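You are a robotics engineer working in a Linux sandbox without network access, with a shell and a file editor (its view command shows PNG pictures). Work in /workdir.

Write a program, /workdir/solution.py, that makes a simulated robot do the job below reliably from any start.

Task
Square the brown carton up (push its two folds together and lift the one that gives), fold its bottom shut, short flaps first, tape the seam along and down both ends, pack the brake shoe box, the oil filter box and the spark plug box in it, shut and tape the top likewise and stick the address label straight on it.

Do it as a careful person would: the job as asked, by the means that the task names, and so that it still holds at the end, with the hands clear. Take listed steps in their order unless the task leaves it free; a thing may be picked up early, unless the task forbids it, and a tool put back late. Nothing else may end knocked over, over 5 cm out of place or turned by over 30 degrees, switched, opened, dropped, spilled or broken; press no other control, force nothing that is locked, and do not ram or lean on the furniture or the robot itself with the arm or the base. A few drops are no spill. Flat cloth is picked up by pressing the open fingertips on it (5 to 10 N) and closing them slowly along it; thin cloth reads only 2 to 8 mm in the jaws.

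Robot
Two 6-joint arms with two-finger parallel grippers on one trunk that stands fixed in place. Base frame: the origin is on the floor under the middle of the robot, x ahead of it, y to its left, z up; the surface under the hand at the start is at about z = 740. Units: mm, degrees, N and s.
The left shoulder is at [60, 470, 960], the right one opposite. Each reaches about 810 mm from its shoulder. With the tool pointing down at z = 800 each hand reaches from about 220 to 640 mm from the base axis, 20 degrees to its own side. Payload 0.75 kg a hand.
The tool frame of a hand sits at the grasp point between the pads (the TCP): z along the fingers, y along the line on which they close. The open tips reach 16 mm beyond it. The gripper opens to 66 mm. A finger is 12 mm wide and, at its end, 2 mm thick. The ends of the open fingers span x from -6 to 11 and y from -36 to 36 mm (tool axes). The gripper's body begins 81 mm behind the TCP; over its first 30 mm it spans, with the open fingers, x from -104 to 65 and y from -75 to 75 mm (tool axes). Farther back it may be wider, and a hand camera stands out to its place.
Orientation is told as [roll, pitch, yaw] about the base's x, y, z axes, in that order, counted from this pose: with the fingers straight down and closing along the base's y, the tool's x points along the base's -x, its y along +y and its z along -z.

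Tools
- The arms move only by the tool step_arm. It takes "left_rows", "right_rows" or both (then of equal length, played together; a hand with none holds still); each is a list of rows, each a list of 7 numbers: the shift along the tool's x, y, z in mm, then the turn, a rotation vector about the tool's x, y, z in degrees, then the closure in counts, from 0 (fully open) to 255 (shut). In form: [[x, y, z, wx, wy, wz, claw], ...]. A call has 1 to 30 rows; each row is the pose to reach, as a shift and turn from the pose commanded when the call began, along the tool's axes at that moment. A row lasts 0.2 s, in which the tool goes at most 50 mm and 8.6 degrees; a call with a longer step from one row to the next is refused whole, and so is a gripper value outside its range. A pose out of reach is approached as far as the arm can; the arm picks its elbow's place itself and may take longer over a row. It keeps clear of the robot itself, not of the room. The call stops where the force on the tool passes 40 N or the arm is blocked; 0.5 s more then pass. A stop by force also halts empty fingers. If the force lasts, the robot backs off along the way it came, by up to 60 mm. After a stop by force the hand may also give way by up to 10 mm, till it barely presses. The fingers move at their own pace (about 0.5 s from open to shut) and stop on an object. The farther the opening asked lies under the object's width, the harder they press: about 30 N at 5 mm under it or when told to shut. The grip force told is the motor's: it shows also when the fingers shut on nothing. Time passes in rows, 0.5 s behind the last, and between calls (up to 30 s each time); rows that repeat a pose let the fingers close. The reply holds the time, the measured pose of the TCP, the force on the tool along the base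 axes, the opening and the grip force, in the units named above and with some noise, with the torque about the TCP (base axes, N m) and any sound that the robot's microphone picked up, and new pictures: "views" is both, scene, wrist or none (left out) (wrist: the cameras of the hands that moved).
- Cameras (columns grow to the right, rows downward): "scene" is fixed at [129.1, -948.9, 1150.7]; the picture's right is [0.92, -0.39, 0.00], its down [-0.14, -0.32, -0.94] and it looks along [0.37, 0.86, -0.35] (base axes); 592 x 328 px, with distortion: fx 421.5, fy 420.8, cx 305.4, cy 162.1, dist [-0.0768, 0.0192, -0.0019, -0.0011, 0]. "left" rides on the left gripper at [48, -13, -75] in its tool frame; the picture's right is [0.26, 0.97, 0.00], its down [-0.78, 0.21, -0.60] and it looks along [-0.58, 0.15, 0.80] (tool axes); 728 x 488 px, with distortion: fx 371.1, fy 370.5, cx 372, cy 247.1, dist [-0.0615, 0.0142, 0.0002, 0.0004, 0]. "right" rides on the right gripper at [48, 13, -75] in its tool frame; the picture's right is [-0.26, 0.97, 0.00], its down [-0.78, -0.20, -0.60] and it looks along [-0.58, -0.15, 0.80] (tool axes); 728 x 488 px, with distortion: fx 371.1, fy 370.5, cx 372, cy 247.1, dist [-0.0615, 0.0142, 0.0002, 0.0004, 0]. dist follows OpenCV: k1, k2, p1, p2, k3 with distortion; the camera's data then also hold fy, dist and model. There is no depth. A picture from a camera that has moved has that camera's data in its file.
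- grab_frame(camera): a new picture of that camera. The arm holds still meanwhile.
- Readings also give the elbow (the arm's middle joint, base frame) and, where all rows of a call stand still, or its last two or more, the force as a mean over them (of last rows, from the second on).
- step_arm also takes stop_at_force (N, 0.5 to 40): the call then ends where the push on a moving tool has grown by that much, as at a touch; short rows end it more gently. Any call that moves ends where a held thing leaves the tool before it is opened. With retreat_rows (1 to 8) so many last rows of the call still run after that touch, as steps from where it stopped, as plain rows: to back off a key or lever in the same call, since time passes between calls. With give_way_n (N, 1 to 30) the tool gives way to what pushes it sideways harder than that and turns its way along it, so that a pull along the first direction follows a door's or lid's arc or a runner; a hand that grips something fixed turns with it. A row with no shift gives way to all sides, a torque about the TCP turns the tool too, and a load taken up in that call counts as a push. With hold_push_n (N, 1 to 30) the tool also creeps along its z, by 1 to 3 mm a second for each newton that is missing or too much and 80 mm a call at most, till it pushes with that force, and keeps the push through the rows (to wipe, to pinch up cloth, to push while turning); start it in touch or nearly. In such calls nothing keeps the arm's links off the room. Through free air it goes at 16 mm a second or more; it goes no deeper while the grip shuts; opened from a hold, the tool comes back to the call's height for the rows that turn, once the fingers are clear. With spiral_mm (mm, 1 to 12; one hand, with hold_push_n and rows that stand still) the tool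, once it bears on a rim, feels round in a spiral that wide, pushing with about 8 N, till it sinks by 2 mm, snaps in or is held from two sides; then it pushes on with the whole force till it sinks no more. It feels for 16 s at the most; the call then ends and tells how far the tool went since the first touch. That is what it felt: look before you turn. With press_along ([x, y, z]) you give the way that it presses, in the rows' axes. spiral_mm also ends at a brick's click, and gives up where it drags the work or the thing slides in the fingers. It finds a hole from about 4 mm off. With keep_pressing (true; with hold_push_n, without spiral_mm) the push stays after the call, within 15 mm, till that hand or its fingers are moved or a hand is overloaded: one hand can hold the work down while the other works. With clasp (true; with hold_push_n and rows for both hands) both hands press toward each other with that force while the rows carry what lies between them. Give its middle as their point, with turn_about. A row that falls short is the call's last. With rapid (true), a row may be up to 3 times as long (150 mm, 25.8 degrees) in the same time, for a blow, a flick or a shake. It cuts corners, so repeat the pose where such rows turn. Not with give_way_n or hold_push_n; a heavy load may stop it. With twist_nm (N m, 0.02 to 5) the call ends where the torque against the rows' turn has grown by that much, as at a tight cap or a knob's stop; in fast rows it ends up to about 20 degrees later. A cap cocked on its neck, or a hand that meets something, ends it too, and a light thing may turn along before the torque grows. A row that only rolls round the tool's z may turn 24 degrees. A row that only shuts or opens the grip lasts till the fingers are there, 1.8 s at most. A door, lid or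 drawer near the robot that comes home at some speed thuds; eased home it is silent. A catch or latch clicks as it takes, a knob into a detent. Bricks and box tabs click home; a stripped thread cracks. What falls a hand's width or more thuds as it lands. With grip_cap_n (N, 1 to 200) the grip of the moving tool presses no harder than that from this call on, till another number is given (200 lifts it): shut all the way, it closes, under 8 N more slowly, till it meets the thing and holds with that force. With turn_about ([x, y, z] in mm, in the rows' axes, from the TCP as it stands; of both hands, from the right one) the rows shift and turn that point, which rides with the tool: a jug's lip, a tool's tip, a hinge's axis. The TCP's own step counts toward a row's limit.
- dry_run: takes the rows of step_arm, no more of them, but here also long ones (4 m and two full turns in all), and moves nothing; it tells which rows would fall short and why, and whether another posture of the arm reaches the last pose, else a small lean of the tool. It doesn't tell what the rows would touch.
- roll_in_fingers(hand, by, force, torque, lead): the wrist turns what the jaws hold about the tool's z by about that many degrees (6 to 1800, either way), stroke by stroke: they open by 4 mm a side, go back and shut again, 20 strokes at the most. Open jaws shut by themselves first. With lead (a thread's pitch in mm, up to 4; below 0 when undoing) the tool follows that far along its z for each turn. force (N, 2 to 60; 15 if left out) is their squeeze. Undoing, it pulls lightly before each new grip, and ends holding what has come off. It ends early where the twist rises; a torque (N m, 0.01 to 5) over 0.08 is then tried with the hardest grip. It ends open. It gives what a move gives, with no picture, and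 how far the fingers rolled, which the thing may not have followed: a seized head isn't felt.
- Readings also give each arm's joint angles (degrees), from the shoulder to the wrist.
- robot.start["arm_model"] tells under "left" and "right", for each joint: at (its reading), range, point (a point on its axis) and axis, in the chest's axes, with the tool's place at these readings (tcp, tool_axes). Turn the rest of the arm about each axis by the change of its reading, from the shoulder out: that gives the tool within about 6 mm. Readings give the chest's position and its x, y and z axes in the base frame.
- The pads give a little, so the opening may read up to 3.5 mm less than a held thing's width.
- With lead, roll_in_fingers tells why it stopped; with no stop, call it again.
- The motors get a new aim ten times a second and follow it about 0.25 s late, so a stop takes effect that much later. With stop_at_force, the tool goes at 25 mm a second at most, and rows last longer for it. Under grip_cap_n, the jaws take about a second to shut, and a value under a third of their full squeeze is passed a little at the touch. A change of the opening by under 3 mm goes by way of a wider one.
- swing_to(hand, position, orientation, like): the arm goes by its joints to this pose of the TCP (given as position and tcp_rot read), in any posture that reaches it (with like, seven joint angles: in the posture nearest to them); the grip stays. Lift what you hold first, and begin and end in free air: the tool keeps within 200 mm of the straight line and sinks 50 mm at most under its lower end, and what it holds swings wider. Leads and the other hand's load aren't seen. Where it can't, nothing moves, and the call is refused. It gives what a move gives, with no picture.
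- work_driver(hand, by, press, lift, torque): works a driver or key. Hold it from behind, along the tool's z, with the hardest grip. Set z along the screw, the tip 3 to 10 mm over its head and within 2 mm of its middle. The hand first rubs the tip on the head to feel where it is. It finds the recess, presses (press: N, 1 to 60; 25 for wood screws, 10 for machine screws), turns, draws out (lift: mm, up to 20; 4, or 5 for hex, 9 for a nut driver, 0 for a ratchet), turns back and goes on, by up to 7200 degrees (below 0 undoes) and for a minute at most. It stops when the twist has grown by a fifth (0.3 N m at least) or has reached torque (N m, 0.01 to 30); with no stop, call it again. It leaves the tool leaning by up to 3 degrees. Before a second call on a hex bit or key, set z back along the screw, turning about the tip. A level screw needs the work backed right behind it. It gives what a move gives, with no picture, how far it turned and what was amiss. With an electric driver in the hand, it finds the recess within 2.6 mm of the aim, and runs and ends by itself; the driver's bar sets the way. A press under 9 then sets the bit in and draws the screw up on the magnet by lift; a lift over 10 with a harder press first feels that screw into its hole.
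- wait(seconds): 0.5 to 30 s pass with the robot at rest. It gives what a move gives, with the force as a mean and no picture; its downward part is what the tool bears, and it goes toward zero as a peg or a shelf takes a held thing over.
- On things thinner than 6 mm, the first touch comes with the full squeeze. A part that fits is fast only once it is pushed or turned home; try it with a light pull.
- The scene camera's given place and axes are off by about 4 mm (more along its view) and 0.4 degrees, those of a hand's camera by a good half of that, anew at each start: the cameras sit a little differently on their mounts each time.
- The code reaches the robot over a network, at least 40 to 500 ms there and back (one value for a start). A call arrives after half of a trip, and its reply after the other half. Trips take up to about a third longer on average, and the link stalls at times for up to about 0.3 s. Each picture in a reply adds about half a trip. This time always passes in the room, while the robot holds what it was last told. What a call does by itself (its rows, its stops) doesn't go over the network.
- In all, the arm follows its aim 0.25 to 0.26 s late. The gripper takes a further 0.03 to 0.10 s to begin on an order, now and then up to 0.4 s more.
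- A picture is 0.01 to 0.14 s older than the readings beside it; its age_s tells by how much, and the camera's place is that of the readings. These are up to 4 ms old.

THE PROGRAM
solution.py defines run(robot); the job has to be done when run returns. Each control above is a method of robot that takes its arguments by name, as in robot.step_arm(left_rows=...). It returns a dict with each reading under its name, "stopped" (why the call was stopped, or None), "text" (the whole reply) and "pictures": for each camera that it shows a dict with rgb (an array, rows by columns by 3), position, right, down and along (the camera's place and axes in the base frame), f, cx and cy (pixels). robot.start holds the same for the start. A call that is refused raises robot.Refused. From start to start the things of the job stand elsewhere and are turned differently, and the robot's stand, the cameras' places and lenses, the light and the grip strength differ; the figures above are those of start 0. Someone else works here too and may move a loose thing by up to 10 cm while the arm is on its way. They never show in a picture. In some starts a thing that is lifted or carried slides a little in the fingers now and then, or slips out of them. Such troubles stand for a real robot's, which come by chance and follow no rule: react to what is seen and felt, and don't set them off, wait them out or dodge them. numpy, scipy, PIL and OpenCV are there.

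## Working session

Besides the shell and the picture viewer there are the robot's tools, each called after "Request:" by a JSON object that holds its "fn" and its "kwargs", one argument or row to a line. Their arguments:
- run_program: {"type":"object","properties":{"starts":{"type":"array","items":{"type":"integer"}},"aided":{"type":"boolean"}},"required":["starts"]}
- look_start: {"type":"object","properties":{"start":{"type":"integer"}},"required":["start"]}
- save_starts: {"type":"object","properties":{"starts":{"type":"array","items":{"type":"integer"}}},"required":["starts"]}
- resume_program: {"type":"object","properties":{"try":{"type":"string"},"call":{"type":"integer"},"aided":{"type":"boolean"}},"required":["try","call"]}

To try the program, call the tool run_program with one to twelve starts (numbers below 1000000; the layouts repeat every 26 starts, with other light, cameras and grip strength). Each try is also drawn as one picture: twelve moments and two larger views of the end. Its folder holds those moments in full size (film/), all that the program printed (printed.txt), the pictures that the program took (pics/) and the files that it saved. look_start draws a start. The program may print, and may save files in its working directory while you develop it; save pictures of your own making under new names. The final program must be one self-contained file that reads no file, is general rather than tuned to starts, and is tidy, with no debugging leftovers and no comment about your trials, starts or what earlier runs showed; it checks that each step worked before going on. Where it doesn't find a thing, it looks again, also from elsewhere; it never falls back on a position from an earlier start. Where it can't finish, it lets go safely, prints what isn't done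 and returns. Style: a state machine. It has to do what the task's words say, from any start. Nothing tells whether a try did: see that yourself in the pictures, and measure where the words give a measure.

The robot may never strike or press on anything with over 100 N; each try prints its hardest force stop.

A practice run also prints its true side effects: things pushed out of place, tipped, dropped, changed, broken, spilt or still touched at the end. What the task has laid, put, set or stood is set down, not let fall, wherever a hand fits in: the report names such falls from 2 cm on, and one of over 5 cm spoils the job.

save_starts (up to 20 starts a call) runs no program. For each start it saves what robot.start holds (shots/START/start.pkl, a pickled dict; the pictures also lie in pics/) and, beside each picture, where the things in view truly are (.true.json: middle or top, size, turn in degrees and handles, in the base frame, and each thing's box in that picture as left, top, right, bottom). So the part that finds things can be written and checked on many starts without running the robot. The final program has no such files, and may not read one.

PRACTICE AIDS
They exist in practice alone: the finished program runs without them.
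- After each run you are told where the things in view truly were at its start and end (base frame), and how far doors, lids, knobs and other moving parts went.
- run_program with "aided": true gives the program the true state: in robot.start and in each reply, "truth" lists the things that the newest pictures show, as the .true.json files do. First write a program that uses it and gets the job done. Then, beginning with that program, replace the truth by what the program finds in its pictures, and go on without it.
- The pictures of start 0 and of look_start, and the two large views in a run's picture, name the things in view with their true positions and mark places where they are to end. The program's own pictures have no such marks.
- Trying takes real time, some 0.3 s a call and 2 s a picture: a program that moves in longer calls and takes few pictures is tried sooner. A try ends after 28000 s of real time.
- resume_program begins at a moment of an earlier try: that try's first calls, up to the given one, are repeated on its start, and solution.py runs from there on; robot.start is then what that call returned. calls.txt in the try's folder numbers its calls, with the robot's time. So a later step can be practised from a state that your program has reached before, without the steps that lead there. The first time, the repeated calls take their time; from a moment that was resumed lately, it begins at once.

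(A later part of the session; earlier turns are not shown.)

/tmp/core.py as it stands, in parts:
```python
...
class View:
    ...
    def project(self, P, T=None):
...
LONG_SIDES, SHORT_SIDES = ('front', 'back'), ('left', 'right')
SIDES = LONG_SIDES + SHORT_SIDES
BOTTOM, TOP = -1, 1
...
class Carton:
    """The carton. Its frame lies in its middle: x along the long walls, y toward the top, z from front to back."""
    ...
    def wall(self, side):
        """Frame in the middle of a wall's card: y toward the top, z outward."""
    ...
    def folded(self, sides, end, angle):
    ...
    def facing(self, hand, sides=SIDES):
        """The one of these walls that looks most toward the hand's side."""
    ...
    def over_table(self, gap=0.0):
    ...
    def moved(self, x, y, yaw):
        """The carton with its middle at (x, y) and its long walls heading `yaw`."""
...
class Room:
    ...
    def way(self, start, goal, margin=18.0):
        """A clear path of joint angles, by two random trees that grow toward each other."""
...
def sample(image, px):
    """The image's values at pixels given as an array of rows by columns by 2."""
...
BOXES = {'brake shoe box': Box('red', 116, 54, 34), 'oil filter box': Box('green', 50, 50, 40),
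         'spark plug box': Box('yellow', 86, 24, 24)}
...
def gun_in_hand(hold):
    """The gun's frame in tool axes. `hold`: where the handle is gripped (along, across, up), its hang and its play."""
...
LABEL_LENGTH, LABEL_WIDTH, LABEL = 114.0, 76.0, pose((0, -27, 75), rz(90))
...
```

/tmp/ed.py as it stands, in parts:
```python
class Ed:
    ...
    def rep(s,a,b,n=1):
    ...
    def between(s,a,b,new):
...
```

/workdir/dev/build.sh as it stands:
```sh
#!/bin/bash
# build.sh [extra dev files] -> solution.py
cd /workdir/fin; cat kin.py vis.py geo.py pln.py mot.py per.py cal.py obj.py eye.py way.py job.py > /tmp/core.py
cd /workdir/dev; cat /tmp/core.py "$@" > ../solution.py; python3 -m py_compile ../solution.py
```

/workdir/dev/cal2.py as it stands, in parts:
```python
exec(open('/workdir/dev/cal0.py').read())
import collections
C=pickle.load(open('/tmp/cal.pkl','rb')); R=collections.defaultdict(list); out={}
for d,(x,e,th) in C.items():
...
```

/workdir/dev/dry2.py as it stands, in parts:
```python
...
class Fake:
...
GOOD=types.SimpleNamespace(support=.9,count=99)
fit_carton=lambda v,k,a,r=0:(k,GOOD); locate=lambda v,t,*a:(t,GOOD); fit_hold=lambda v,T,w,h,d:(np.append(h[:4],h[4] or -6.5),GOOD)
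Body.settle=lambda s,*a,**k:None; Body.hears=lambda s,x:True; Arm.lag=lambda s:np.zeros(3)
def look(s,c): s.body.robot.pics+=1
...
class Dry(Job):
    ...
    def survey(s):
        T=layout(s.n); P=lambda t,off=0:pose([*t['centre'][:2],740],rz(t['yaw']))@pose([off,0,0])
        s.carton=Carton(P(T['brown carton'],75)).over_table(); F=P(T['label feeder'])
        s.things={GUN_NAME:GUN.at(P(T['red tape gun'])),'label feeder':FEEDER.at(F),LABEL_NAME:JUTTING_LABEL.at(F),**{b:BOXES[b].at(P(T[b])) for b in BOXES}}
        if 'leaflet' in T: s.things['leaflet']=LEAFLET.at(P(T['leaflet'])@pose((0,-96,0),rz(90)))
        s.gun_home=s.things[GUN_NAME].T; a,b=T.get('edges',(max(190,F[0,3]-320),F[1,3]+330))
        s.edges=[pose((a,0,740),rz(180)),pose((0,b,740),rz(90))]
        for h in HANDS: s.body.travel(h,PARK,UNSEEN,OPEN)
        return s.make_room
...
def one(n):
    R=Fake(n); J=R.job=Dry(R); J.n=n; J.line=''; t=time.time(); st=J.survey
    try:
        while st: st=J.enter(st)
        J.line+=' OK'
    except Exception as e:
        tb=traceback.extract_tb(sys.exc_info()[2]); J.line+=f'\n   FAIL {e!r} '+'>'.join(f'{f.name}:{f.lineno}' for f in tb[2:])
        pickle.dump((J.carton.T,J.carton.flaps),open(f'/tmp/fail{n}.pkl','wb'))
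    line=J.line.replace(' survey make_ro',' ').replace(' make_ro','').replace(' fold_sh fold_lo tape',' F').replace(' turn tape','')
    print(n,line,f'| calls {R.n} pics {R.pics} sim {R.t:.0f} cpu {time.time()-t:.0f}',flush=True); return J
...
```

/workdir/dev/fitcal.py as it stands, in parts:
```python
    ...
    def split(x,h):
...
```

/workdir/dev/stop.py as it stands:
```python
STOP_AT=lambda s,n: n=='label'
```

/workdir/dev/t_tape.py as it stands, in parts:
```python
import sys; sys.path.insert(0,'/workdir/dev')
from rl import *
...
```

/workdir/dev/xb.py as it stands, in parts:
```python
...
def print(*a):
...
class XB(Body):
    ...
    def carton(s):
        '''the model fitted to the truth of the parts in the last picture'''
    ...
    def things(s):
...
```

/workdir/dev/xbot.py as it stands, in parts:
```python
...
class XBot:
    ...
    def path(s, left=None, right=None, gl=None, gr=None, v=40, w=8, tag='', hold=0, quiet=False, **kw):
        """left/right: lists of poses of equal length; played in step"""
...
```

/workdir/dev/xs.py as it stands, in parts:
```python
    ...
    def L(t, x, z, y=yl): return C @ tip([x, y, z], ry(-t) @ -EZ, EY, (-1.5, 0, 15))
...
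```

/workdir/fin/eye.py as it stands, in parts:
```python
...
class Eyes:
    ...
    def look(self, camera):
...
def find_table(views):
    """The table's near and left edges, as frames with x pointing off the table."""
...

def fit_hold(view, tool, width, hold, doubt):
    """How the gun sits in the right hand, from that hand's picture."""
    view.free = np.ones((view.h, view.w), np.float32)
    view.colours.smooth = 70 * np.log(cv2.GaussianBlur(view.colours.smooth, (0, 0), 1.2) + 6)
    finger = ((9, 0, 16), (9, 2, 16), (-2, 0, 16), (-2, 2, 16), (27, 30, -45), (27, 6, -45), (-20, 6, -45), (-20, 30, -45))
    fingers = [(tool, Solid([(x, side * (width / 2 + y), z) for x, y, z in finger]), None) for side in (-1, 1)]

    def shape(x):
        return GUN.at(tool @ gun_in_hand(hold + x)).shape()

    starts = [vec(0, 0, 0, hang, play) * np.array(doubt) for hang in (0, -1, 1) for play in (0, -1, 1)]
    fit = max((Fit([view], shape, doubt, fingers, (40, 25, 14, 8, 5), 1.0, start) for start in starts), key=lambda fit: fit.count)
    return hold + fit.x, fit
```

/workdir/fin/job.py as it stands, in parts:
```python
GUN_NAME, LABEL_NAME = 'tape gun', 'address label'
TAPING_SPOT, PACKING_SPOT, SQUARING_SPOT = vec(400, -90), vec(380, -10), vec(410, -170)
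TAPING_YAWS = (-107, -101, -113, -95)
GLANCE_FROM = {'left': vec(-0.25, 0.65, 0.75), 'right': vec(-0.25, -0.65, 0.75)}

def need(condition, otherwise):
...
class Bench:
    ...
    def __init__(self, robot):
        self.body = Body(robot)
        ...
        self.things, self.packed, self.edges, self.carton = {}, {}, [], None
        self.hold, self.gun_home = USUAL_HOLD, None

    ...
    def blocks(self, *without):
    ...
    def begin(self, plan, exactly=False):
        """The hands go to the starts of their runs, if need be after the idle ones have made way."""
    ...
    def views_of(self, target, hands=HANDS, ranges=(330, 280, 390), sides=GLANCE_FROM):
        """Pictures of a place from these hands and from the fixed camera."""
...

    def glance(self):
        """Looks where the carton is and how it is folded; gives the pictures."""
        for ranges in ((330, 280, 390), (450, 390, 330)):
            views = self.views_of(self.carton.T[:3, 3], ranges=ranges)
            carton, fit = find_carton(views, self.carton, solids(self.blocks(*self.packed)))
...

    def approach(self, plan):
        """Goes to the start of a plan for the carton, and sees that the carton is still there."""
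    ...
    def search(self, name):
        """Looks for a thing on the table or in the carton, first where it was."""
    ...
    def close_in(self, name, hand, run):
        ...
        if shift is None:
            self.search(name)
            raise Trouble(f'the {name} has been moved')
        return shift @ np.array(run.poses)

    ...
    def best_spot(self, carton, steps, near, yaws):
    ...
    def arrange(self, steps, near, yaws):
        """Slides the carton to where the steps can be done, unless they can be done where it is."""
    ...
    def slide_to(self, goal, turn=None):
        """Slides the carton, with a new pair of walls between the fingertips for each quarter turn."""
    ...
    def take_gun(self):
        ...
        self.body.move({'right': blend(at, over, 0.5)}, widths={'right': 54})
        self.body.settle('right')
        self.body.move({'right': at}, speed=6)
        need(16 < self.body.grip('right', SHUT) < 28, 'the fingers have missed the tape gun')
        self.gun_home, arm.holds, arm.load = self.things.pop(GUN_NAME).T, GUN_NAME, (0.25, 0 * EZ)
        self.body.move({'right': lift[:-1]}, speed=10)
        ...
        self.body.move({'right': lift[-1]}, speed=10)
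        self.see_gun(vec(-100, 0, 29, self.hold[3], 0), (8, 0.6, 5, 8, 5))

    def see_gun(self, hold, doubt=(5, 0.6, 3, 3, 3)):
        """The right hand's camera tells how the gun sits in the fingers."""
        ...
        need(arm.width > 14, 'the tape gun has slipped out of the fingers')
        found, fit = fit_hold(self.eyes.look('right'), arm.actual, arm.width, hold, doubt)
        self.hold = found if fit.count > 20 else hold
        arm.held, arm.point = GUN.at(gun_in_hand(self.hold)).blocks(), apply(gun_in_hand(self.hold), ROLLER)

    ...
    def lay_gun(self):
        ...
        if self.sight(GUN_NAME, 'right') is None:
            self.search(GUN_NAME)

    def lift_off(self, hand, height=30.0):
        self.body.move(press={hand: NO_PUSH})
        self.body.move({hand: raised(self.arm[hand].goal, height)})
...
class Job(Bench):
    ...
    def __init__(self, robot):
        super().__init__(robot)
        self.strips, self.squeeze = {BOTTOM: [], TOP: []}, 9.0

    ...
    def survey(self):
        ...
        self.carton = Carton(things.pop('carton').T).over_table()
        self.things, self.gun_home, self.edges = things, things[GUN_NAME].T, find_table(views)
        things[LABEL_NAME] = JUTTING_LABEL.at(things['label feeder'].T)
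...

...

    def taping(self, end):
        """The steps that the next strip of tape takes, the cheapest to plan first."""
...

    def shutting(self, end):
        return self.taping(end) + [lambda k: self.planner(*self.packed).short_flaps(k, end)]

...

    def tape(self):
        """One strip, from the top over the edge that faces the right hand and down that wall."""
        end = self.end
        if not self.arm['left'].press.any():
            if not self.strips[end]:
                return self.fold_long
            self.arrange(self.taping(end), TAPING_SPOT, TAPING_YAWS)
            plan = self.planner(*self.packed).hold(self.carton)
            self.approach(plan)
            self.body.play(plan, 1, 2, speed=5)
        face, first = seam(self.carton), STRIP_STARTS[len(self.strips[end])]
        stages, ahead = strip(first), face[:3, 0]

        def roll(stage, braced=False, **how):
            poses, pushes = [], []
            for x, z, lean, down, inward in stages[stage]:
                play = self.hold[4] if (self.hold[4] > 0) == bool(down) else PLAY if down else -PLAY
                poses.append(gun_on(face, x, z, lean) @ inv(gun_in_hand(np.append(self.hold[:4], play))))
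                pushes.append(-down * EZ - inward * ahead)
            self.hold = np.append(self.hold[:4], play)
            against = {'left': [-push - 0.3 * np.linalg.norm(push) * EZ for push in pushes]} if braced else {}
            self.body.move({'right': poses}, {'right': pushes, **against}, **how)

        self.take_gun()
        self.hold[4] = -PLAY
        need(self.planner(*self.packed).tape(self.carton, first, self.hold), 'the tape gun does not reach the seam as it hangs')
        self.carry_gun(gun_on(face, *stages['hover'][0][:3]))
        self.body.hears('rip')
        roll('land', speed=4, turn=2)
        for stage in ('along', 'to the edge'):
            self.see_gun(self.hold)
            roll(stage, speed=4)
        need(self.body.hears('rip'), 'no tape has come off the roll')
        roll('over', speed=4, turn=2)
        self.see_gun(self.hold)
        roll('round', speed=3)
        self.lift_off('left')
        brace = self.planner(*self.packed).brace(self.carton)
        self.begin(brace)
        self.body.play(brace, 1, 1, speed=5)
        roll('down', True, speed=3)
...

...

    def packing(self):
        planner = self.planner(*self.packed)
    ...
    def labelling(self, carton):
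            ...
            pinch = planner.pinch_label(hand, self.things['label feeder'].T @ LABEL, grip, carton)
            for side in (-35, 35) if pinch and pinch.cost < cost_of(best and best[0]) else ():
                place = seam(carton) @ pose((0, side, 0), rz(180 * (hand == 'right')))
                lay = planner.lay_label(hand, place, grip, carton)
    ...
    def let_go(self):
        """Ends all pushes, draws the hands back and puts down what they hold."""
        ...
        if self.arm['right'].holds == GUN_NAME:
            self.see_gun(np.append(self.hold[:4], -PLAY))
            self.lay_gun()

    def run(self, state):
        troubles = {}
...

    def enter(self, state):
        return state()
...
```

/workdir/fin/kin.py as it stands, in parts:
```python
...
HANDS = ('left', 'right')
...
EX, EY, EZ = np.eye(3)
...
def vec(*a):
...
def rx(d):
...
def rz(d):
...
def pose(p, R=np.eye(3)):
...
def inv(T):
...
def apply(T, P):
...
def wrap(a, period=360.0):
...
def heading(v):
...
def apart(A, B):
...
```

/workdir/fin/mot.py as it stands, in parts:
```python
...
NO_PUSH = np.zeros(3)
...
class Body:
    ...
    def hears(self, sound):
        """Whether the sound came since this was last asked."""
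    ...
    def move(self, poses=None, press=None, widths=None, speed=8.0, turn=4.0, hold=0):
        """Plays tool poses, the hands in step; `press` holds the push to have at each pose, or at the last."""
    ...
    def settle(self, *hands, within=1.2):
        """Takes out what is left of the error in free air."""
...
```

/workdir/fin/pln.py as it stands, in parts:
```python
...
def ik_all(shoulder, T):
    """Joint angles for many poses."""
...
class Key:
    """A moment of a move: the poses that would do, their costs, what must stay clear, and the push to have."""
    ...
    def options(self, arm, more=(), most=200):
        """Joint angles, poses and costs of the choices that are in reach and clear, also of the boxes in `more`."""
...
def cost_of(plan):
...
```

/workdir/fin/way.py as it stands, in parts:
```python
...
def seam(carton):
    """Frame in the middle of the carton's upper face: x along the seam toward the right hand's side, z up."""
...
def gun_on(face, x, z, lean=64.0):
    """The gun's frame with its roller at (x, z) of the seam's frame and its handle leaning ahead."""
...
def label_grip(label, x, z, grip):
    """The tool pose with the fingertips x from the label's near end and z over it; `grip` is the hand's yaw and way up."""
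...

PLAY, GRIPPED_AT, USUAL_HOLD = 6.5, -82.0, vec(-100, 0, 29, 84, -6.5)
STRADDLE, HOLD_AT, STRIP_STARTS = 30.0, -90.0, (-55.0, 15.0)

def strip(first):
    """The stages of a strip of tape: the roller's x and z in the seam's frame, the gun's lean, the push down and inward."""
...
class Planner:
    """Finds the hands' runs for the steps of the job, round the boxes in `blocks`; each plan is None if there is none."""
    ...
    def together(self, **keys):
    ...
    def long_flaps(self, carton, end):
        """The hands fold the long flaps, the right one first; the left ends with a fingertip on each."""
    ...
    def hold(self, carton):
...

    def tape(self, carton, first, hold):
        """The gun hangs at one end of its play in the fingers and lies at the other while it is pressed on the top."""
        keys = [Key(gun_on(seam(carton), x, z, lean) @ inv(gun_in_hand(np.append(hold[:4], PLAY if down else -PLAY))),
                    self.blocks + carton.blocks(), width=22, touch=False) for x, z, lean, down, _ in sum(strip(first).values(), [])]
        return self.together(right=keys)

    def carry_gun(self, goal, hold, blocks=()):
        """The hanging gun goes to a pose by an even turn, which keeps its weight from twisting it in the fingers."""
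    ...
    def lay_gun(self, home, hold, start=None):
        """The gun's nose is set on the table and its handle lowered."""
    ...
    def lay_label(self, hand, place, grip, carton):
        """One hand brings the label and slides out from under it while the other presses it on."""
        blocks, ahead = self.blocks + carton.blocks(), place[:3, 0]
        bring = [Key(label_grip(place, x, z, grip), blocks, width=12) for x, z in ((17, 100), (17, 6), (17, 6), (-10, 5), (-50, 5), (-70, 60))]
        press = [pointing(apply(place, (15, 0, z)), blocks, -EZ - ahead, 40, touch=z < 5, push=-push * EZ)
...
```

View /workdir/view/a.png

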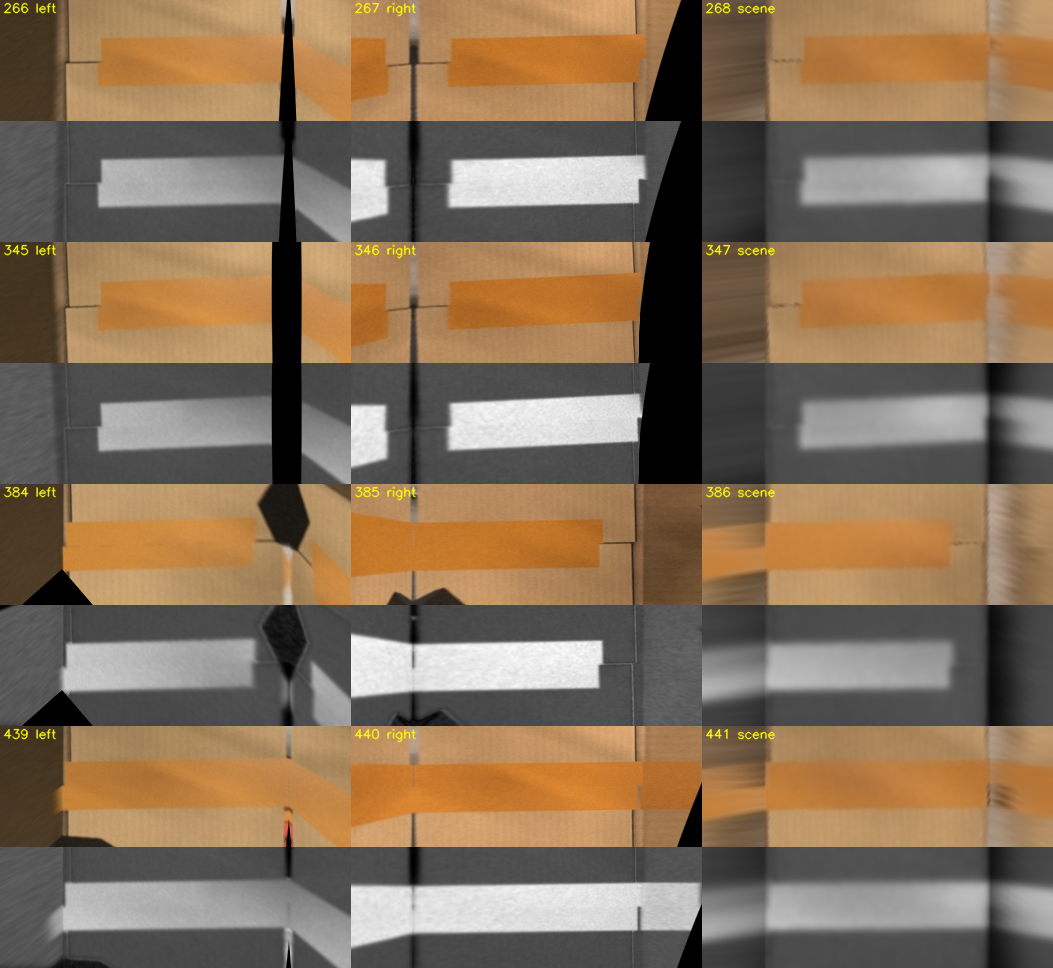

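```bash
cd /workdir; cat dev/ed.py; cat > /tmp/e.py <<'E'
import sys; sys.path.insert(0,'/workdir/dev')
from ed import Ed
with Ed('eye.py') as e:
    e.rep('''def fit_hold(view''','''def tape_at(views, face, points):
    """Whether tape lies at these points of the seam's frame: its colour is much stronger than that of the card beside it."""
    found = np.zeros(len(points), bool)
    for view in views:
        px = view.project(apply(face, points[:, None] + np.outer((-12, 12, -45, 45), EY)))
        strength, on_card = sample(view.colours.strength, px), sample(view.free * view.colours['card+tape'], px).min(1) > 0.5
        faces_camera = (points[:, 2] == 0) | (apply(inv(face), view.T[:3, 3])[0] > 160)
        found |= on_card & faces_camera & (strength[:, :2].min(1) > 1.45 * strength[:, 2:].max(1))
    return found


def fit_hold(view''')
with Ed('way.py') as e:
    e.rep("PLAY, GRIPPED_AT, USUAL_HOLD = 6.5, -82.0, vec(-100, 0, 29, 84, -6.5)\nSTRADDLE, HOLD_AT, STRIP_STARTS = 30.0, -90.0, (-55.0, 15.0)",
          "GRIPPED_AT, USUAL_HOLD, STRADDLE, HOLD_AT = -82.0, vec(-97, 0, 27, 83, -3.5), 30.0, -90.0\n\n# The gun has play in the fingers: these are its angles when it is pressed on the top and against the wall.\nPLAY_ON_TOP, PLAY_ON_WALL = 3.5, -6.5")
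    e.between('    def tape(self, carton, first, hold):','    def carry_gun(','''    def tape(self, carton, first, hold):
        keys = [Key(gun_on(seam(carton), x, z, lean) @ inv(gun_in_hand(np.append(hold[:4], play))), self.blocks + carton.blocks(), width=22, touch=False)
                for x, z, lean, down, inward in sum(strip(first).values(), [])
                for play in [PLAY_ON_TOP if down else PLAY_ON_WALL if inward else hold[4]]]
        return self.together(right=keys)

''')
with Ed('job.py') as e:
    e.rep("GLANCE_FROM = ","SEAM = np.arange(-102.0, 103, 6)\nGLANCE_FROM = ")
    e.rep('''    def glance(self):
        """Looks where the carton is and how it is folded; gives the pictures."""
        for ranges in ((330, 280, 390), (450, 390, 330)):
            views = self.views_of(self.carton.T[:3, 3], ranges=ranges)''','''    def glance(self, aside=NO_PUSH):
        """Looks where the carton is and how it is folded; gives the pictures."""
        for ranges in ((330, 280, 390), (450, 390, 330)):
            views = self.views_of(self.carton.T[:3, 3] + aside, ranges=ranges)''')
    e.rep("self.strips, self.squeeze = {BOTTOM: [], TOP: []}, 9.0","self.taped_walls, self.bare, self.squeeze = {BOTTOM: set(), TOP: set()}, {BOTTOM: SEAM, TOP: SEAM}, 9.0")
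    e.between('    def taping(self, end):','    def shutting(','''    def tacked(self, end):
        """Whether enough tape lies on the seam to hold the long flaps down."""
        return len(self.bare[end]) < len(SEAM) - 6

    def strip_start(self, carton, end):
        """Where the next strip begins: a little before the first bare place that it can cover."""
        bare = self.bare[end] * (seam(carton)[:3, 0] @ carton.T[:3, 0])
        return float(np.clip(min(bare[bare > -25], default=100) - 35, -55, 45))

    def taping(self, end):
        """The steps that the next strip of tape takes, the cheapest to plan first."""
        with_gun, planner = self.planner(GUN_NAME, *self.packed), self.planner(*self.packed)
        return [lambda k: with_gun.tape(k.folded(SIDES, end, 90), self.strip_start(k, end), self.hold),
                lambda k: with_gun.brace(k.folded(SIDES, end, 90)),
                planner.hold if self.tacked(end) else lambda k: planner.long_flaps(k.folded(SHORT_SIDES, end, 88), end)]

''')
    e.between('    def tape(self):','    def packing(','''    def tape(self):
        """One strip, from the top over the edge that faces the right hand and down that wall."""
        end = self.end
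        if not self.arm['left'].press.any():
            if not self.tacked(end):
                return self.fold_long
            self.arrange(self.taping(end), TAPING_SPOT, TAPING_YAWS)
            plan = self.planner(*self.packed).hold(self.carton)
            self.approach(plan)
            self.body.play(plan, 1, 2, speed=5)
        face, first = seam(self.carton), self.strip_start(self.carton, end)
        stages = strip(first)

        def roll(stage, play=None, braced=False, **how):
            """Plays a stage; the gun's play in the fingers changes to `play` on the way."""
            poses, pushes = [], []
            plays = np.linspace(self.hold[4], self.hold[4] if play is None else play, len(stages[stage]))
            for (x, z, lean, down, inward), self.hold[4] in zip(stages[stage], plays):
                poses.append(gun_on(face, x, z, lean) @ inv(gun_in_hand(self.hold)))
                pushes.append(-down * EZ - inward * face[:3, 0])
            against = {'left': [-push - 0.3 * np.linalg.norm(push) * EZ for push in pushes]} if braced else {}
            self.body.move({'right': poses}, {'right': pushes, **against}, **how)

        self.take_gun()
        need(self.planner(*self.packed).tape(self.carton, first, self.hold), 'the tape gun does not reach the seam as it hangs')
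        self.carry_gun(gun_on(face, *stages['hover'][0][:3]))
        hanging = self.hold[4]
        roll('land', PLAY_ON_TOP, speed=4, turn=2)
        for stage in ('along', 'to the edge'):
            self.see_gun()
            roll(stage, speed=4)
        roll('over', hanging, speed=4, turn=2)
        self.see_gun()
        roll('round', speed=3)
        self.lift_off('left')
        brace = self.planner(*self.packed).brace(self.carton)
        self.begin(brace)
        self.body.play(brace, 1, 1, speed=5)
        roll('against', PLAY_ON_WALL, True, speed=3, turn=2)
        self.see_gun()
        roll('down', braced=True, speed=3)
        self.body.hears('snap')
        roll('cut', braced=True, speed=4, turn=2)
        self.body.move(press=dict.fromkeys(HANDS, NO_PUSH))
        roll('away', speed=6)
        self.body.play(brace, 0, 0)
        self.lay_gun()
        return self.check_tape

    def check_tape(self):
        end, near = self.end, self.carton.facing('right', SHORT_SIDES)
        views = self.glance(seam(self.carton)[:3, :3] @ vec(70, 0, 20))
        face = seam(self.carton)
        ahead = round(face[:3, 0] @ self.carton.T[:3, 0])
        self.bare[end] = self.bare[end][~tape_at(views, face, np.outer(ahead * self.bare[end], EX))]
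        if not self.tacked(end):
            self.carton = self.carton.folded(LONG_SIDES, end, 44)
            self.glance()
        if tape_at(views, face, vec(113.5, 0, 0) - np.outer((12, 20, 28, 36), EZ)).all() and not (ahead * self.bare[end] > -25).any():
            self.taped_walls[end].add(near)
        else:
            self.fails(self.tape, 'the strip of tape is not complete')
            return self.tape
        if len(self.bare[end]):
            self.taped_walls[end] = {near}
        return self.turn if len(self.taped_walls[end]) == 1 else self.flip if end == BOTTOM else self.label

    def turn(self):
        """Half a turn brings the other end of the seam round to the right hand."""
        done = self.taped_walls[self.end]
        if self.carton.facing('right', SHORT_SIDES) in done or abs(wrap(self.carton.yaw - TAPING_YAWS[0], 180)) > 40:
            yaw = TAPING_YAWS[0] + 180 * ('right' in done)
            self.slide_to(self.best_spot(self.carton.moved(*self.carton.T[:2, 3], yaw), self.taping(self.end), TAPING_SPOT, TAPING_YAWS))
            return self.turn
        return self.tape

''')
    e.rep('''    def see_gun(self, hold, doubt=(5, 0.6, 3, 3, 3)):''','''    def see_gun(self, doubt=(5, 0.6, 3, 3, 4)):''')
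    e.rep('''fit_hold(self.eyes.look('right'), arm.actual, arm.width, hold, doubt)
        self.hold = found if fit.count > 20 else hold''','''fit_hold(self.eyes.look('right'), arm.actual, arm.width, self.hold, doubt)
        if fit.count > 20:
            self.hold = found''')
    e.rep("self.see_gun(vec(-100, 0, 29, self.hold[3], 0), (8, 0.6, 5, 8, 5))","self.hold = np.append(USUAL_HOLD[:3], (self.hold[3], 0))\n        self.see_gun((8, 0.6, 5, 8, 5))")
    e.rep("        self.body.settle('right')\n        self.see_gun(self.hold)","        self.body.settle('right')\n        self.see_gun()")
    e.rep("self.see_gun(np.append(self.hold[:4], -PLAY))","self.see_gun()")
    e.rep("self.hold, self.gun_home = USUAL_HOLD, None","self.hold, self.gun_home = USUAL_HOLD.copy(), None")
    e.rep("self.gun_home, arm.holds, arm.load = self.things.pop(GUN_NAME).T, GUN_NAME, (0.25, 0 * EZ)","arm.holds, arm.load = GUN_NAME, (0.25, 0 * EZ)")
    e.between('    def run(self, state):','    def enter(','''    def fails(self, state, why):
        """Counts a state's troubles; too many end the job."""
        print(f'{state.__name__}: {why}')
        self.troubles[state.__name__] += 1

    def run(self, state):
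        while state and self.troubles[state.__name__] < 5:
            try:
                state = self.enter(state)
            except Trouble as why:
                self.fails(state, why)
                with contextlib.suppress(Trouble):
                    self.let_go()
                    if self.carton:
                        self.glance()
        if state:
            print(f'Not done: {state.__name__} and what follows it.')

''')
    e.rep("{BOTTOM: SEAM, TOP: SEAM}, 9.0","{BOTTOM: SEAM, TOP: SEAM}, 9.0\n        self.troubles = collections.Counter()")
E
python3 /tmp/e.py; head -20 fin/kin.py
```

```text
class Ed:
    def __init__(s,f): s.f='/workdir/fin/'+f if '/' not in f else f; s.s=open(s.f).read()
    def rep(s,a,b,n=1):
        assert a in s.s,a
        s.s=s.s.replace(a,b,n); return s
    def between(s,a,b,new):
        i=s.s.index(a); j=s.s.index(b,i) if b else len(s.s); s.s=s.s[:i]+new+s.s[j:]; return s
    def __enter__(s): return s
    def __exit__(s,e,*a):
        if e is None: open(s.f,'w').write(s.s)
import contextlib
import copy
import functools
import itertools
import math
import numpy as np
import cv2
from scipy.spatial import ConvexHull
from scipy.spatial.transform import Rotation as Rot

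HANDS = ('left', 'right')
TABLE = 740.0
EX, EY, EZ = np.eye(3)
DOWN = np.diag([-1.0, 1.0, -1.0])
SIGN = {'left': np.array([-1, 1, 1, -1, 1, -1.0]), 'right': np.ones(6)}
Q_LO = np.array([-175, -104, 2, -175, 7, -175.0])
Q_HI = np.array([175, 70, 178, 175, 126, 175.0])
UPPER, UPPER_BEND, FORE, WRIST = math.hypot(60, 300), math.degrees(math.atan2(60, 300)), 300.0, 199.7
```

```bash
cd /workdir; cat > /tmp/e.py <<'E'
import sys; sys.path.insert(0,'/workdir/dev')
from ed import Ed
with Ed('kin.py') as e: e.rep('import contextlib','import collections\nimport contextlib')
with Ed('job.py') as e:
    e.rep("        arm.holds, arm.load = GUN_NAME, (0.25, 0 * EZ)","""        found = self.things.pop(GUN_NAME).T
        if apart(found, self.gun_left)[0] > 22:
            self.gun_home = found
        arm.holds, arm.load = GUN_NAME, (0.25, 0 * EZ)""")
    e.rep("""            self.search(GUN_NAME)

""","""            self.search(GUN_NAME)
        self.gun_left = self.things[GUN_NAME].T

""")
    e.rep("self.hold, self.gun_home = USUAL_HOLD.copy(), None","self.hold, self.gun_home, self.gun_left = USUAL_HOLD.copy(), None, None")
    e.rep("self.things, self.gun_home, self.edges = things, things[GUN_NAME].T, find_table(views)","self.things, self.edges = things, find_table(views)")
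    e.rep("""                self.search(name)
        return self.make_room""","""                self.search(name)
        self.gun_home = self.gun_left = things[GUN_NAME].T
        return self.make_room""")
with Ed('/workdir/dev/dry2.py') as e:
    e.rep("s.gun_home=s.things","s.gun_left=s.gun_home=s.things")
    e.rep("Body.settle=","tape_at=lambda v,f,P:(P[:,0]>-60)\nBody.settle=")
    e.rep("h[4] or -6.5","h[4] or -3.5")
    e.rep("' fold_sh fold_lo tape',' F').replace(' turn tape','')","' check_t','').replace(' fold_sh fold_lo tape',' F').replace(' turn tape','')")
E
python3 /tmp/e.py; timeout 550 python3 dev/dry2.py 0 5
```

```text
5  (bl)(sl) square[drag 370,-170,-87] stand[to 380,-90,-107] F turn[slide 380,-110,73] flip
   FAIL Trouble('the arms find no way to do it') flip:572>tip_over:64>tip_over:197>approach:90>begin:54>need:12 | calls 150 pics 44 sim 492 cpu 73
0  (bl)(ol)(sl) square[drag 350,-270,-75][drag 350,-270,-93] stand[to 340,-150,-107] F turn[slide 340,-150,73] flip[to 340,-10,80] spread pack(bl)<-34,-5,90> pack(ol)<28,0,90> pack(sl)<-24,-15,90> pack F turn[slide 360,-170,-107] label<34s>
   FAIL Trouble('there is no place where the arms can work on the carton') label:608>arrange:161>best_spot:154>need:12 | calls 321 pics 88 sim 1092 cpu 141
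```

```bash
cd /workdir; cat > dev/t_lab.py <<'E'
import sys; sys.path.insert(0,'/workdir/dev'); sys.argv=sys.argv
exec(open('/workdir/dev/dry2.py').read().split("if __name__")[0])
def setup(n):
    R=Fake(n); J=R.job=Dry(R); J.n=n; J.line=''; J.survey(); return J
def upright(x,y,yaw):
    k=Carton(pose((x,y,800),rz(yaw)@rx(90)),90).folded(SIDES,TOP,90).folded(SIDES,BOTTOM,90).over_table(); assert k.T[2,1]>.9; return k
if __name__=='__main__':
  for n in map(int,sys.argv[1:]):
    J=setup(n); 
    for b in BOXES: J.things.pop(b)
    F=J.things['label feeder'].T; L=F@LABEL; print(n,'feeder',F[:3,3],heading(F[:3,0]),'label',L[:3,3],heading(L[:3,0]))
    k=upright(380,-170,-100); P=J.planner(LABEL_NAME)
    for hand in HANDS:
        for grip in itertools.product((0,-15,15,-30,30),(1,-1)):
            ks=[Key(label_grip(L,x,z,grip),P.blocks+k.blocks(),0,26) for x,z in ((-40,12),(-15,0),(17,0),(22,100))]
            q=[ik_all(J.arm[hand].shoulder,K.poses)[0] for K in ks]
            print(' ',hand,grip,[len(K.options(J.arm[hand])[0]) for K in ks],q[2].round())
E
python3 dev/t_lab.py 0 5; grep -n "label" dev/xs.py dev/xf.py dev/xg.py dev/xc.py dev/e*.py | head -30
```

```text
0 feeder [555.  13. 740.] -81.0 label [528.3   8.8 815. ] 9.0
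  left (0, 1) [0, 0, 0, 1] [-65.  61.  58.  74.  65. -22.]
  left (0, -1) [0, 0, 0, 1] [-64.  60.  61.  75.  64. 157.]
  left (-15, 1) [1, 0, 0, 1] [-62.  53.  76.  89.  49. -31.]
  left (-15, -1) [0, 0, 1, 1] [-62.  52.  78.  90.  49. 148.]
  left (15, 1) [0, 0, 0, 0] [-65.  84.  11.  65.  87.  -4.]
  left (15, -1) [0, 0, 0, 0] [-65.  76.  27.  66.  84. 168.]
  left (-30, 1) [1, 1, 0, 1] [-58.  47.  89. 112.  36. -44.]
  left (-30, -1) [1, 1, 1, 1] [-58.  47.  90. 113.  36. 134.]
  left (30, 1) [0, 0, 0, 0] [-65.  83.  11.  64. 100. -10.]
  left (30, -1) [0, 0, 0, 0] [-65.  83.  11.  63. 100. 170.]
  right (0, 1) [0, 0, 0, 1] [  62.   51.   80.  -93.   46. -147.]
  right (0, -1) [0, 0, 0, 1] [ 62.  52.  78. -92.  46.  32.]
  right (-15, 1) [1, 0, 0, 1] [  64.   59.   63.  -77.   61. -156.]
  right (-15, -1) [0, 0, 1, 1] [ 65.  60.  60. -76.  62.  22.]
  right (15, 1) [0, 0, 0, 1] [  57.   46.   90. -118.   34. -132.]
  right (15, -1) [0, 0, 0, 1] [  58.   47.   89. -116.   34.   46.]
  right (-30, 1) [1, 0, 0, 0] [  65.   73.   33.  -67.   80. -167.]
  right (-30, -1) [1, 0, 0, 0] [ 66.  77.  25. -66.  82.   9.]
  right (30, 1) [0, 0, 0, 1] [  51.   44.   96. -155.   26. -108.]
  right (30, -1) [0, 0, 0, 1] [  52.   44.   95. -153.   26.   71.]
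5 feeder [507. 189. 740.] -81.0 label [480.3 184.8 815. ] 9.0
  left (0, 1) [1, 1, 1, 1] [-60.  36. 114.  95.  58. -57.]
  left (0, -1) [1, 1, 1, 1] [-59.  36. 115.  96.  58. 122.]
  left (-15, 1) [1, 1, 1, 1] [-56.  33. 124. 118.  52. -67.]
  left (-15, -1) [1, 1, 1, 1] [-55.  32. 125. 119.  52. 112.]
  left (15, 1) [1, 1, 1, 1] [-61.  42. 101.  78.  68. -49.]
  left (15, -1) [1, 1, 1, 1] [-61.  41. 103.  78.  67. 130.]
  left (-30, 1) [1, 1, 1, 1] [-49.  30. 131. 146.  49. -78.]
  left (-30, -1) [1, 1, 1, 1] [-47.  30. 132. 148.  49. 101.]
  left (30, 1) [1, 1, 1, 1] [-61.  48.  87.  65.  79. -44.]
  left (30, -1) [1, 1, 1, 1] [-61.  47.  89.  65.  79. 134.]
  right (0, 1) [0, 0, 0, 0] [ 73.  84.  11. -65.  64. 173.]
  right (0, -1) [0, 0, 0, 0] [ 73.  83.  11. -65.  65.  -7.]
  right (-15, 1) [0, 0, 0, 0] [  74.   83.   11.  -65.   79. -180.]
  right (-15, -1) [0, 0, 0, 0] [ 74.  83.  11. -65.  79.   0.]
  right (15, 1) [0, 0, 0, 0] [ 70.  80.  19. -64.  47. 169.]
  right (15, -1) [0, 0, 0, 0] [ 71.  84.  11. -61.  49. -16.]
  right (-30, 1) [0, 0, 0, 0] [  75.   83.   11.  -65.   93. -174.]
  right (-30, -1) [0, 0, 0, 0] [ 74.  83.  11. -65.  93.   6.]
  right (30, 1) [1, 1, 0, 1] [  66.   66.   48.  -82.   25. -177.]
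  right (30, -1) [1, 1, 0, 1] [ 67.  67.  46. -80.  25.   1.]
dev/e_a.py:5:    def rep(t): b.show(t); b.look(); print(b.now.get('address label'))
```

```bash
cd /workdir; cat > /tmp/t.py <<'E'
import sys; sys.path.insert(0,'/workdir/dev')
exec(open('/workdir/dev/t_lab.py').read().split("if __name__=='__main__':\n  for")[0])
J=setup(0)
for b in BOXES: J.things.pop(b)
P=Planner(J.arm,[])
for hand in HANDS:
 for (x,y,yaw) in ((380,-170,-100),(380,-270,-100),(380,0,-90),(380,-170,-135),(380,-170,-45),(380,-170,0)):
  k=upright(x,y,yaw)
  for side in (-35,35):
    place=seam(k)@pose((0,side,0),rz(180*(hand=='right')))
    for grip in ((0,1),(0,-1)):
        ks=[Key(label_grip(place,a,z,grip),k.blocks(),0,12) for a,z in ((17,100),(17,6),(-10,5),(-50,5),(-70,60))]
        q=[ik_all(J.arm[hand].shoulder,K.poses)[0] for K in ks]
        if side==35: print(hand,x,y,yaw,grip,[len(K.options(J.arm[hand])[0]) for K in ks],q[1].round(),cost_of(P.lay_label(hand,place,grip,k)))
E
python3 /tmp/t.py; grep -n "def lay\|def lab\|def pinch" -r dev/*.py | head; ls runs | tail -30 | tr '\n' ' '
```

```text
left 380 -170 -100 (0, 1) [0, 0, 0, 1, 1] [ -47.   61.   51.  -75.   49. -172.] inf
left 380 -170 -100 (0, -1) [1, 0, 0, 1, 1] [-46.  63.  47. -74.  50.   6.] inf
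left 380 -270 -100 (0, 1) [0, 0, 0, 0, 0] [-53.  80.  11. -59.  51. 160.] inf
left 380 -270 -100 (0, -1) [0, 0, 0, 0, 1] [-52.  80.  11. -59.  52. -19.] inf
left 380 0 -90 (0, 1) [1, 0, 0, 1, 1] [ -34.   36.  103.  -98.   49. -136.] inf
left 380 0 -90 (0, -1) [1, 0, 0, 1, 1] [-33.  37. 101. -96.  50.  43.] inf
left 380 -170 -135 (0, 1) [0, 0, 0, 0, 0] [ -44.   80.   11.  -65.   90. -178.] inf
left 380 -170 -135 (0, -1) [0, 0, 0, 0, 0] [-44.  80.  11. -65.  90.   2.] inf
left 380 -170 -45 (0, 1) [1, 0, 0, 1, 1] [-69.  45.  85. 119.  25. -42.] inf
left 380 -170 -45 (0, -1) [1, 0, 0, 1, 1] [-68.  44.  86. 121.  24. 137.] inf
left 380 -170 0 (0, 1) [0, 0, 0, 0, 0] [ -50.   80.   11.  -58.  125. -159.] inf
left 380 -170 0 (0, -1) [0, 0, 0, 0, 0] [-51.  80.  11. -58. 124.  20.] inf
right 380 -170 -100 (0, 1) [1, 0, 0, 1, 1] [ 11.  25. 127.  96.  58. -59.] inf
right 380 -170 -100 (0, -1) [1, 0, 0, 1, 1] [ 12.  25. 128.  97.  58. 120.] inf
right 380 -270 -100 (0, 1) [1, 0, 0, 1, 1] [ -7.  25. 128.  81.  67. -60.] inf
right 380 -270 -100 (0, -1) [1, 0, 0, 1, 1] [ -7.  24. 129.  81.  66. 119.] inf
right 380 0 -90 (0, 1) [1, 0, 0, 1, 1] [ 33.  37. 101.  96.  50. -43.] inf
right 380 0 -90 (0, -1) [1, 0, 0, 1, 1] [ 34.  36. 103.  98.  49. 136.] inf
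right 380 -170 -135 (0, 1) [1, 0, 0, 1, 1] [ 31.  16. 151. 163.  52. -86.] inf
right 380 -170 -135 (0, -1) [1, 0, 0, 1, 1] [ 32.  16. 151. 165.  52.  94.] inf
right 380 -170 -45 (0, 1) [1, 0, 0, 1, 1] [ 17.  54.  66.  54.  99. -39.] inf
right 380 -170 -45 (0, -1) [1, 0, 0, 1, 1] [ 17.  52.  69.  54.  98. 140.] inf
right 380 -170 0 (0, 1) [1, 0, 0, 0, 1] [  72.   21.  137.  -97.   60. -114.] inf
right 380 -170 0 (0, -1) [1, 0, 0, 0, 1] [ 72.  21. 136. -96.  60.  65.] inf
dev/dry2.py:33:def layout(n):
040_start11 041_start11 042_start11 043_start11 044_start11 045_start11 046_start11 047_start11 048_start11 049_start11 050_start11 051_start0 051_start1 051_start10 051_start12 051_start13 051_start17 051_start2 051_start20 051_start21 051_start22 051_start5 051_start6 052_start0 052_start11 052_start5 053_start11 053_start16 053_start7 053_start9 
```

```bash
cd /workdir; cat > /tmp/e.py <<'E'
import sys; sys.path.insert(0,'/workdir/dev')
from ed import Ed
with Ed('way.py') as e:
    e.rep("""        bring = [Key(label_grip(place, x, z, grip), blocks, width=12) for x, z in""","""        sunk = self.blocks + carton.over_table(-14).blocks()
        bring = [Key(label_grip(place, x, z, grip), sunk, width=12) for x, z in""")
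with Ed('job.py') as e:
    e.rep("for side in (-35, 35) if","for side in (-29, 29) if")
    e.rep("place = seam(carton) @ pose((0, side, 0), rz(180 * (hand == 'right')))","place = seam(carton) @ pose(0 * EX, rz(180 * (hand == 'right'))) @ pose((-20, side, 0))")
E
python3 /tmp/e.py; python3 /tmp/t.py | cut -c1-100
```

```text
left 380 -170 -100 (0, 1) [0, 0, 0, 1, 1] [ -47.   61.   51.  -75.   49. -172.] inf
left 380 -170 -100 (0, -1) [1, 0, 0, 1, 1] [-46.  63.  47. -74.  50.   6.] 13.29147757389596
left 380 -270 -100 (0, 1) [0, 0, 0, 0, 0] [-53.  80.  11. -59.  51. 160.] inf
left 380 -270 -100 (0, -1) [0, 0, 0, 0, 1] [-52.  80.  11. -59.  52. -19.] inf
left 380 0 -90 (0, 1) [1, 0, 0, 1, 1] [ -34.   36.  103.  -98.   49. -136.] 10.230693762888572
left 380 0 -90 (0, -1) [1, 0, 0, 1, 1] [-33.  37. 101. -96.  50.  43.] 9.51969363974076
left 380 -170 -135 (0, 1) [0, 0, 0, 0, 0] [ -44.   80.   11.  -65.   90. -178.] inf
left 380 -170 -135 (0, -1) [0, 0, 0, 0, 0] [-44.  80.  11. -65.  90.   2.] inf
left 380 -170 -45 (0, 1) [1, 0, 0, 1, 1] [-69.  45.  85. 119.  25. -42.] 12.853304923365613
left 380 -170 -45 (0, -1) [1, 0, 0, 1, 1] [-68.  44.  86. 121.  24. 137.] 15.2194779464642
left 380 -170 0 (0, 1) [0, 0, 0, 0, 0] [ -50.   80.   11.  -58.  125. -159.] inf
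left 380 -170 0 (0, -1) [0, 0, 0, 0, 0] [-51.  80.  11. -58. 124.  20.] inf
right 380 -170 -100 (0, 1) [1, 0, 0, 1, 1] [ 11.  25. 127.  96.  58. -59.] 19.921825370880736
right 380 -170 -100 (0, -1) [1, 0, 0, 1, 1] [ 12.  25. 128.  97.  58. 120.] 20.53825538625851
right 380 -270 -100 (0, 1) [1, 0, 0, 1, 1] [ -7.  25. 128.  81.  67. -60.] inf
right 380 -270 -100 (0, -1) [1, 0, 0, 1, 1] [ -7.  24. 129.  81.  66. 119.] inf
right 380 0 -90 (0, 1) [1, 0, 0, 1, 1] [ 33.  37. 101.  96.  50. -43.] 9.51969363974076
right 380 0 -90 (0, -1) [1, 0, 0, 1, 1] [ 34.  36. 103.  98.  49. 136.] 10.230693762888572
right 380 -170 -135 (0, 1) [1, 0, 0, 1, 1] [ 31.  16. 151. 163.  52. -86.] inf
right 380 -170 -135 (0, -1) [1, 0, 0, 1, 1] [ 32.  16. 151. 165.  52.  94.] inf
right 380 -170 -45 (0, 1) [1, 0, 0, 1, 1] [ 17.  54.  66.  54.  99. -39.] 10.632931208538423
right 380 -170 -45 (0, -1) [1, 0, 0, 1, 1] [ 17.  52.  69.  54.  98. 140.] 10.127219001226022
right 380 -170 0 (0, 1) [1, 0, 0, 0, 1] [  72.   21.  137.  -97.   60. -114.] inf
right 380 -170 0 (0, -1) [1, 0, 0, 0, 1] [ 72.  21. 136. -96.  60.  65.] inf
```

```bash
cd /workdir; echo "STOP_AT=lambda s,n: n=='stand'" > dev/stop.py; dev/build.sh stop.py wrap.py; (nice python3 dev/dry2.py 0 1 2 6 10 12 13 17 20 21 22 7 9 11 16 19 23 > /tmp/dry.txt 2>&1 &)
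```

```text
(no output)
```

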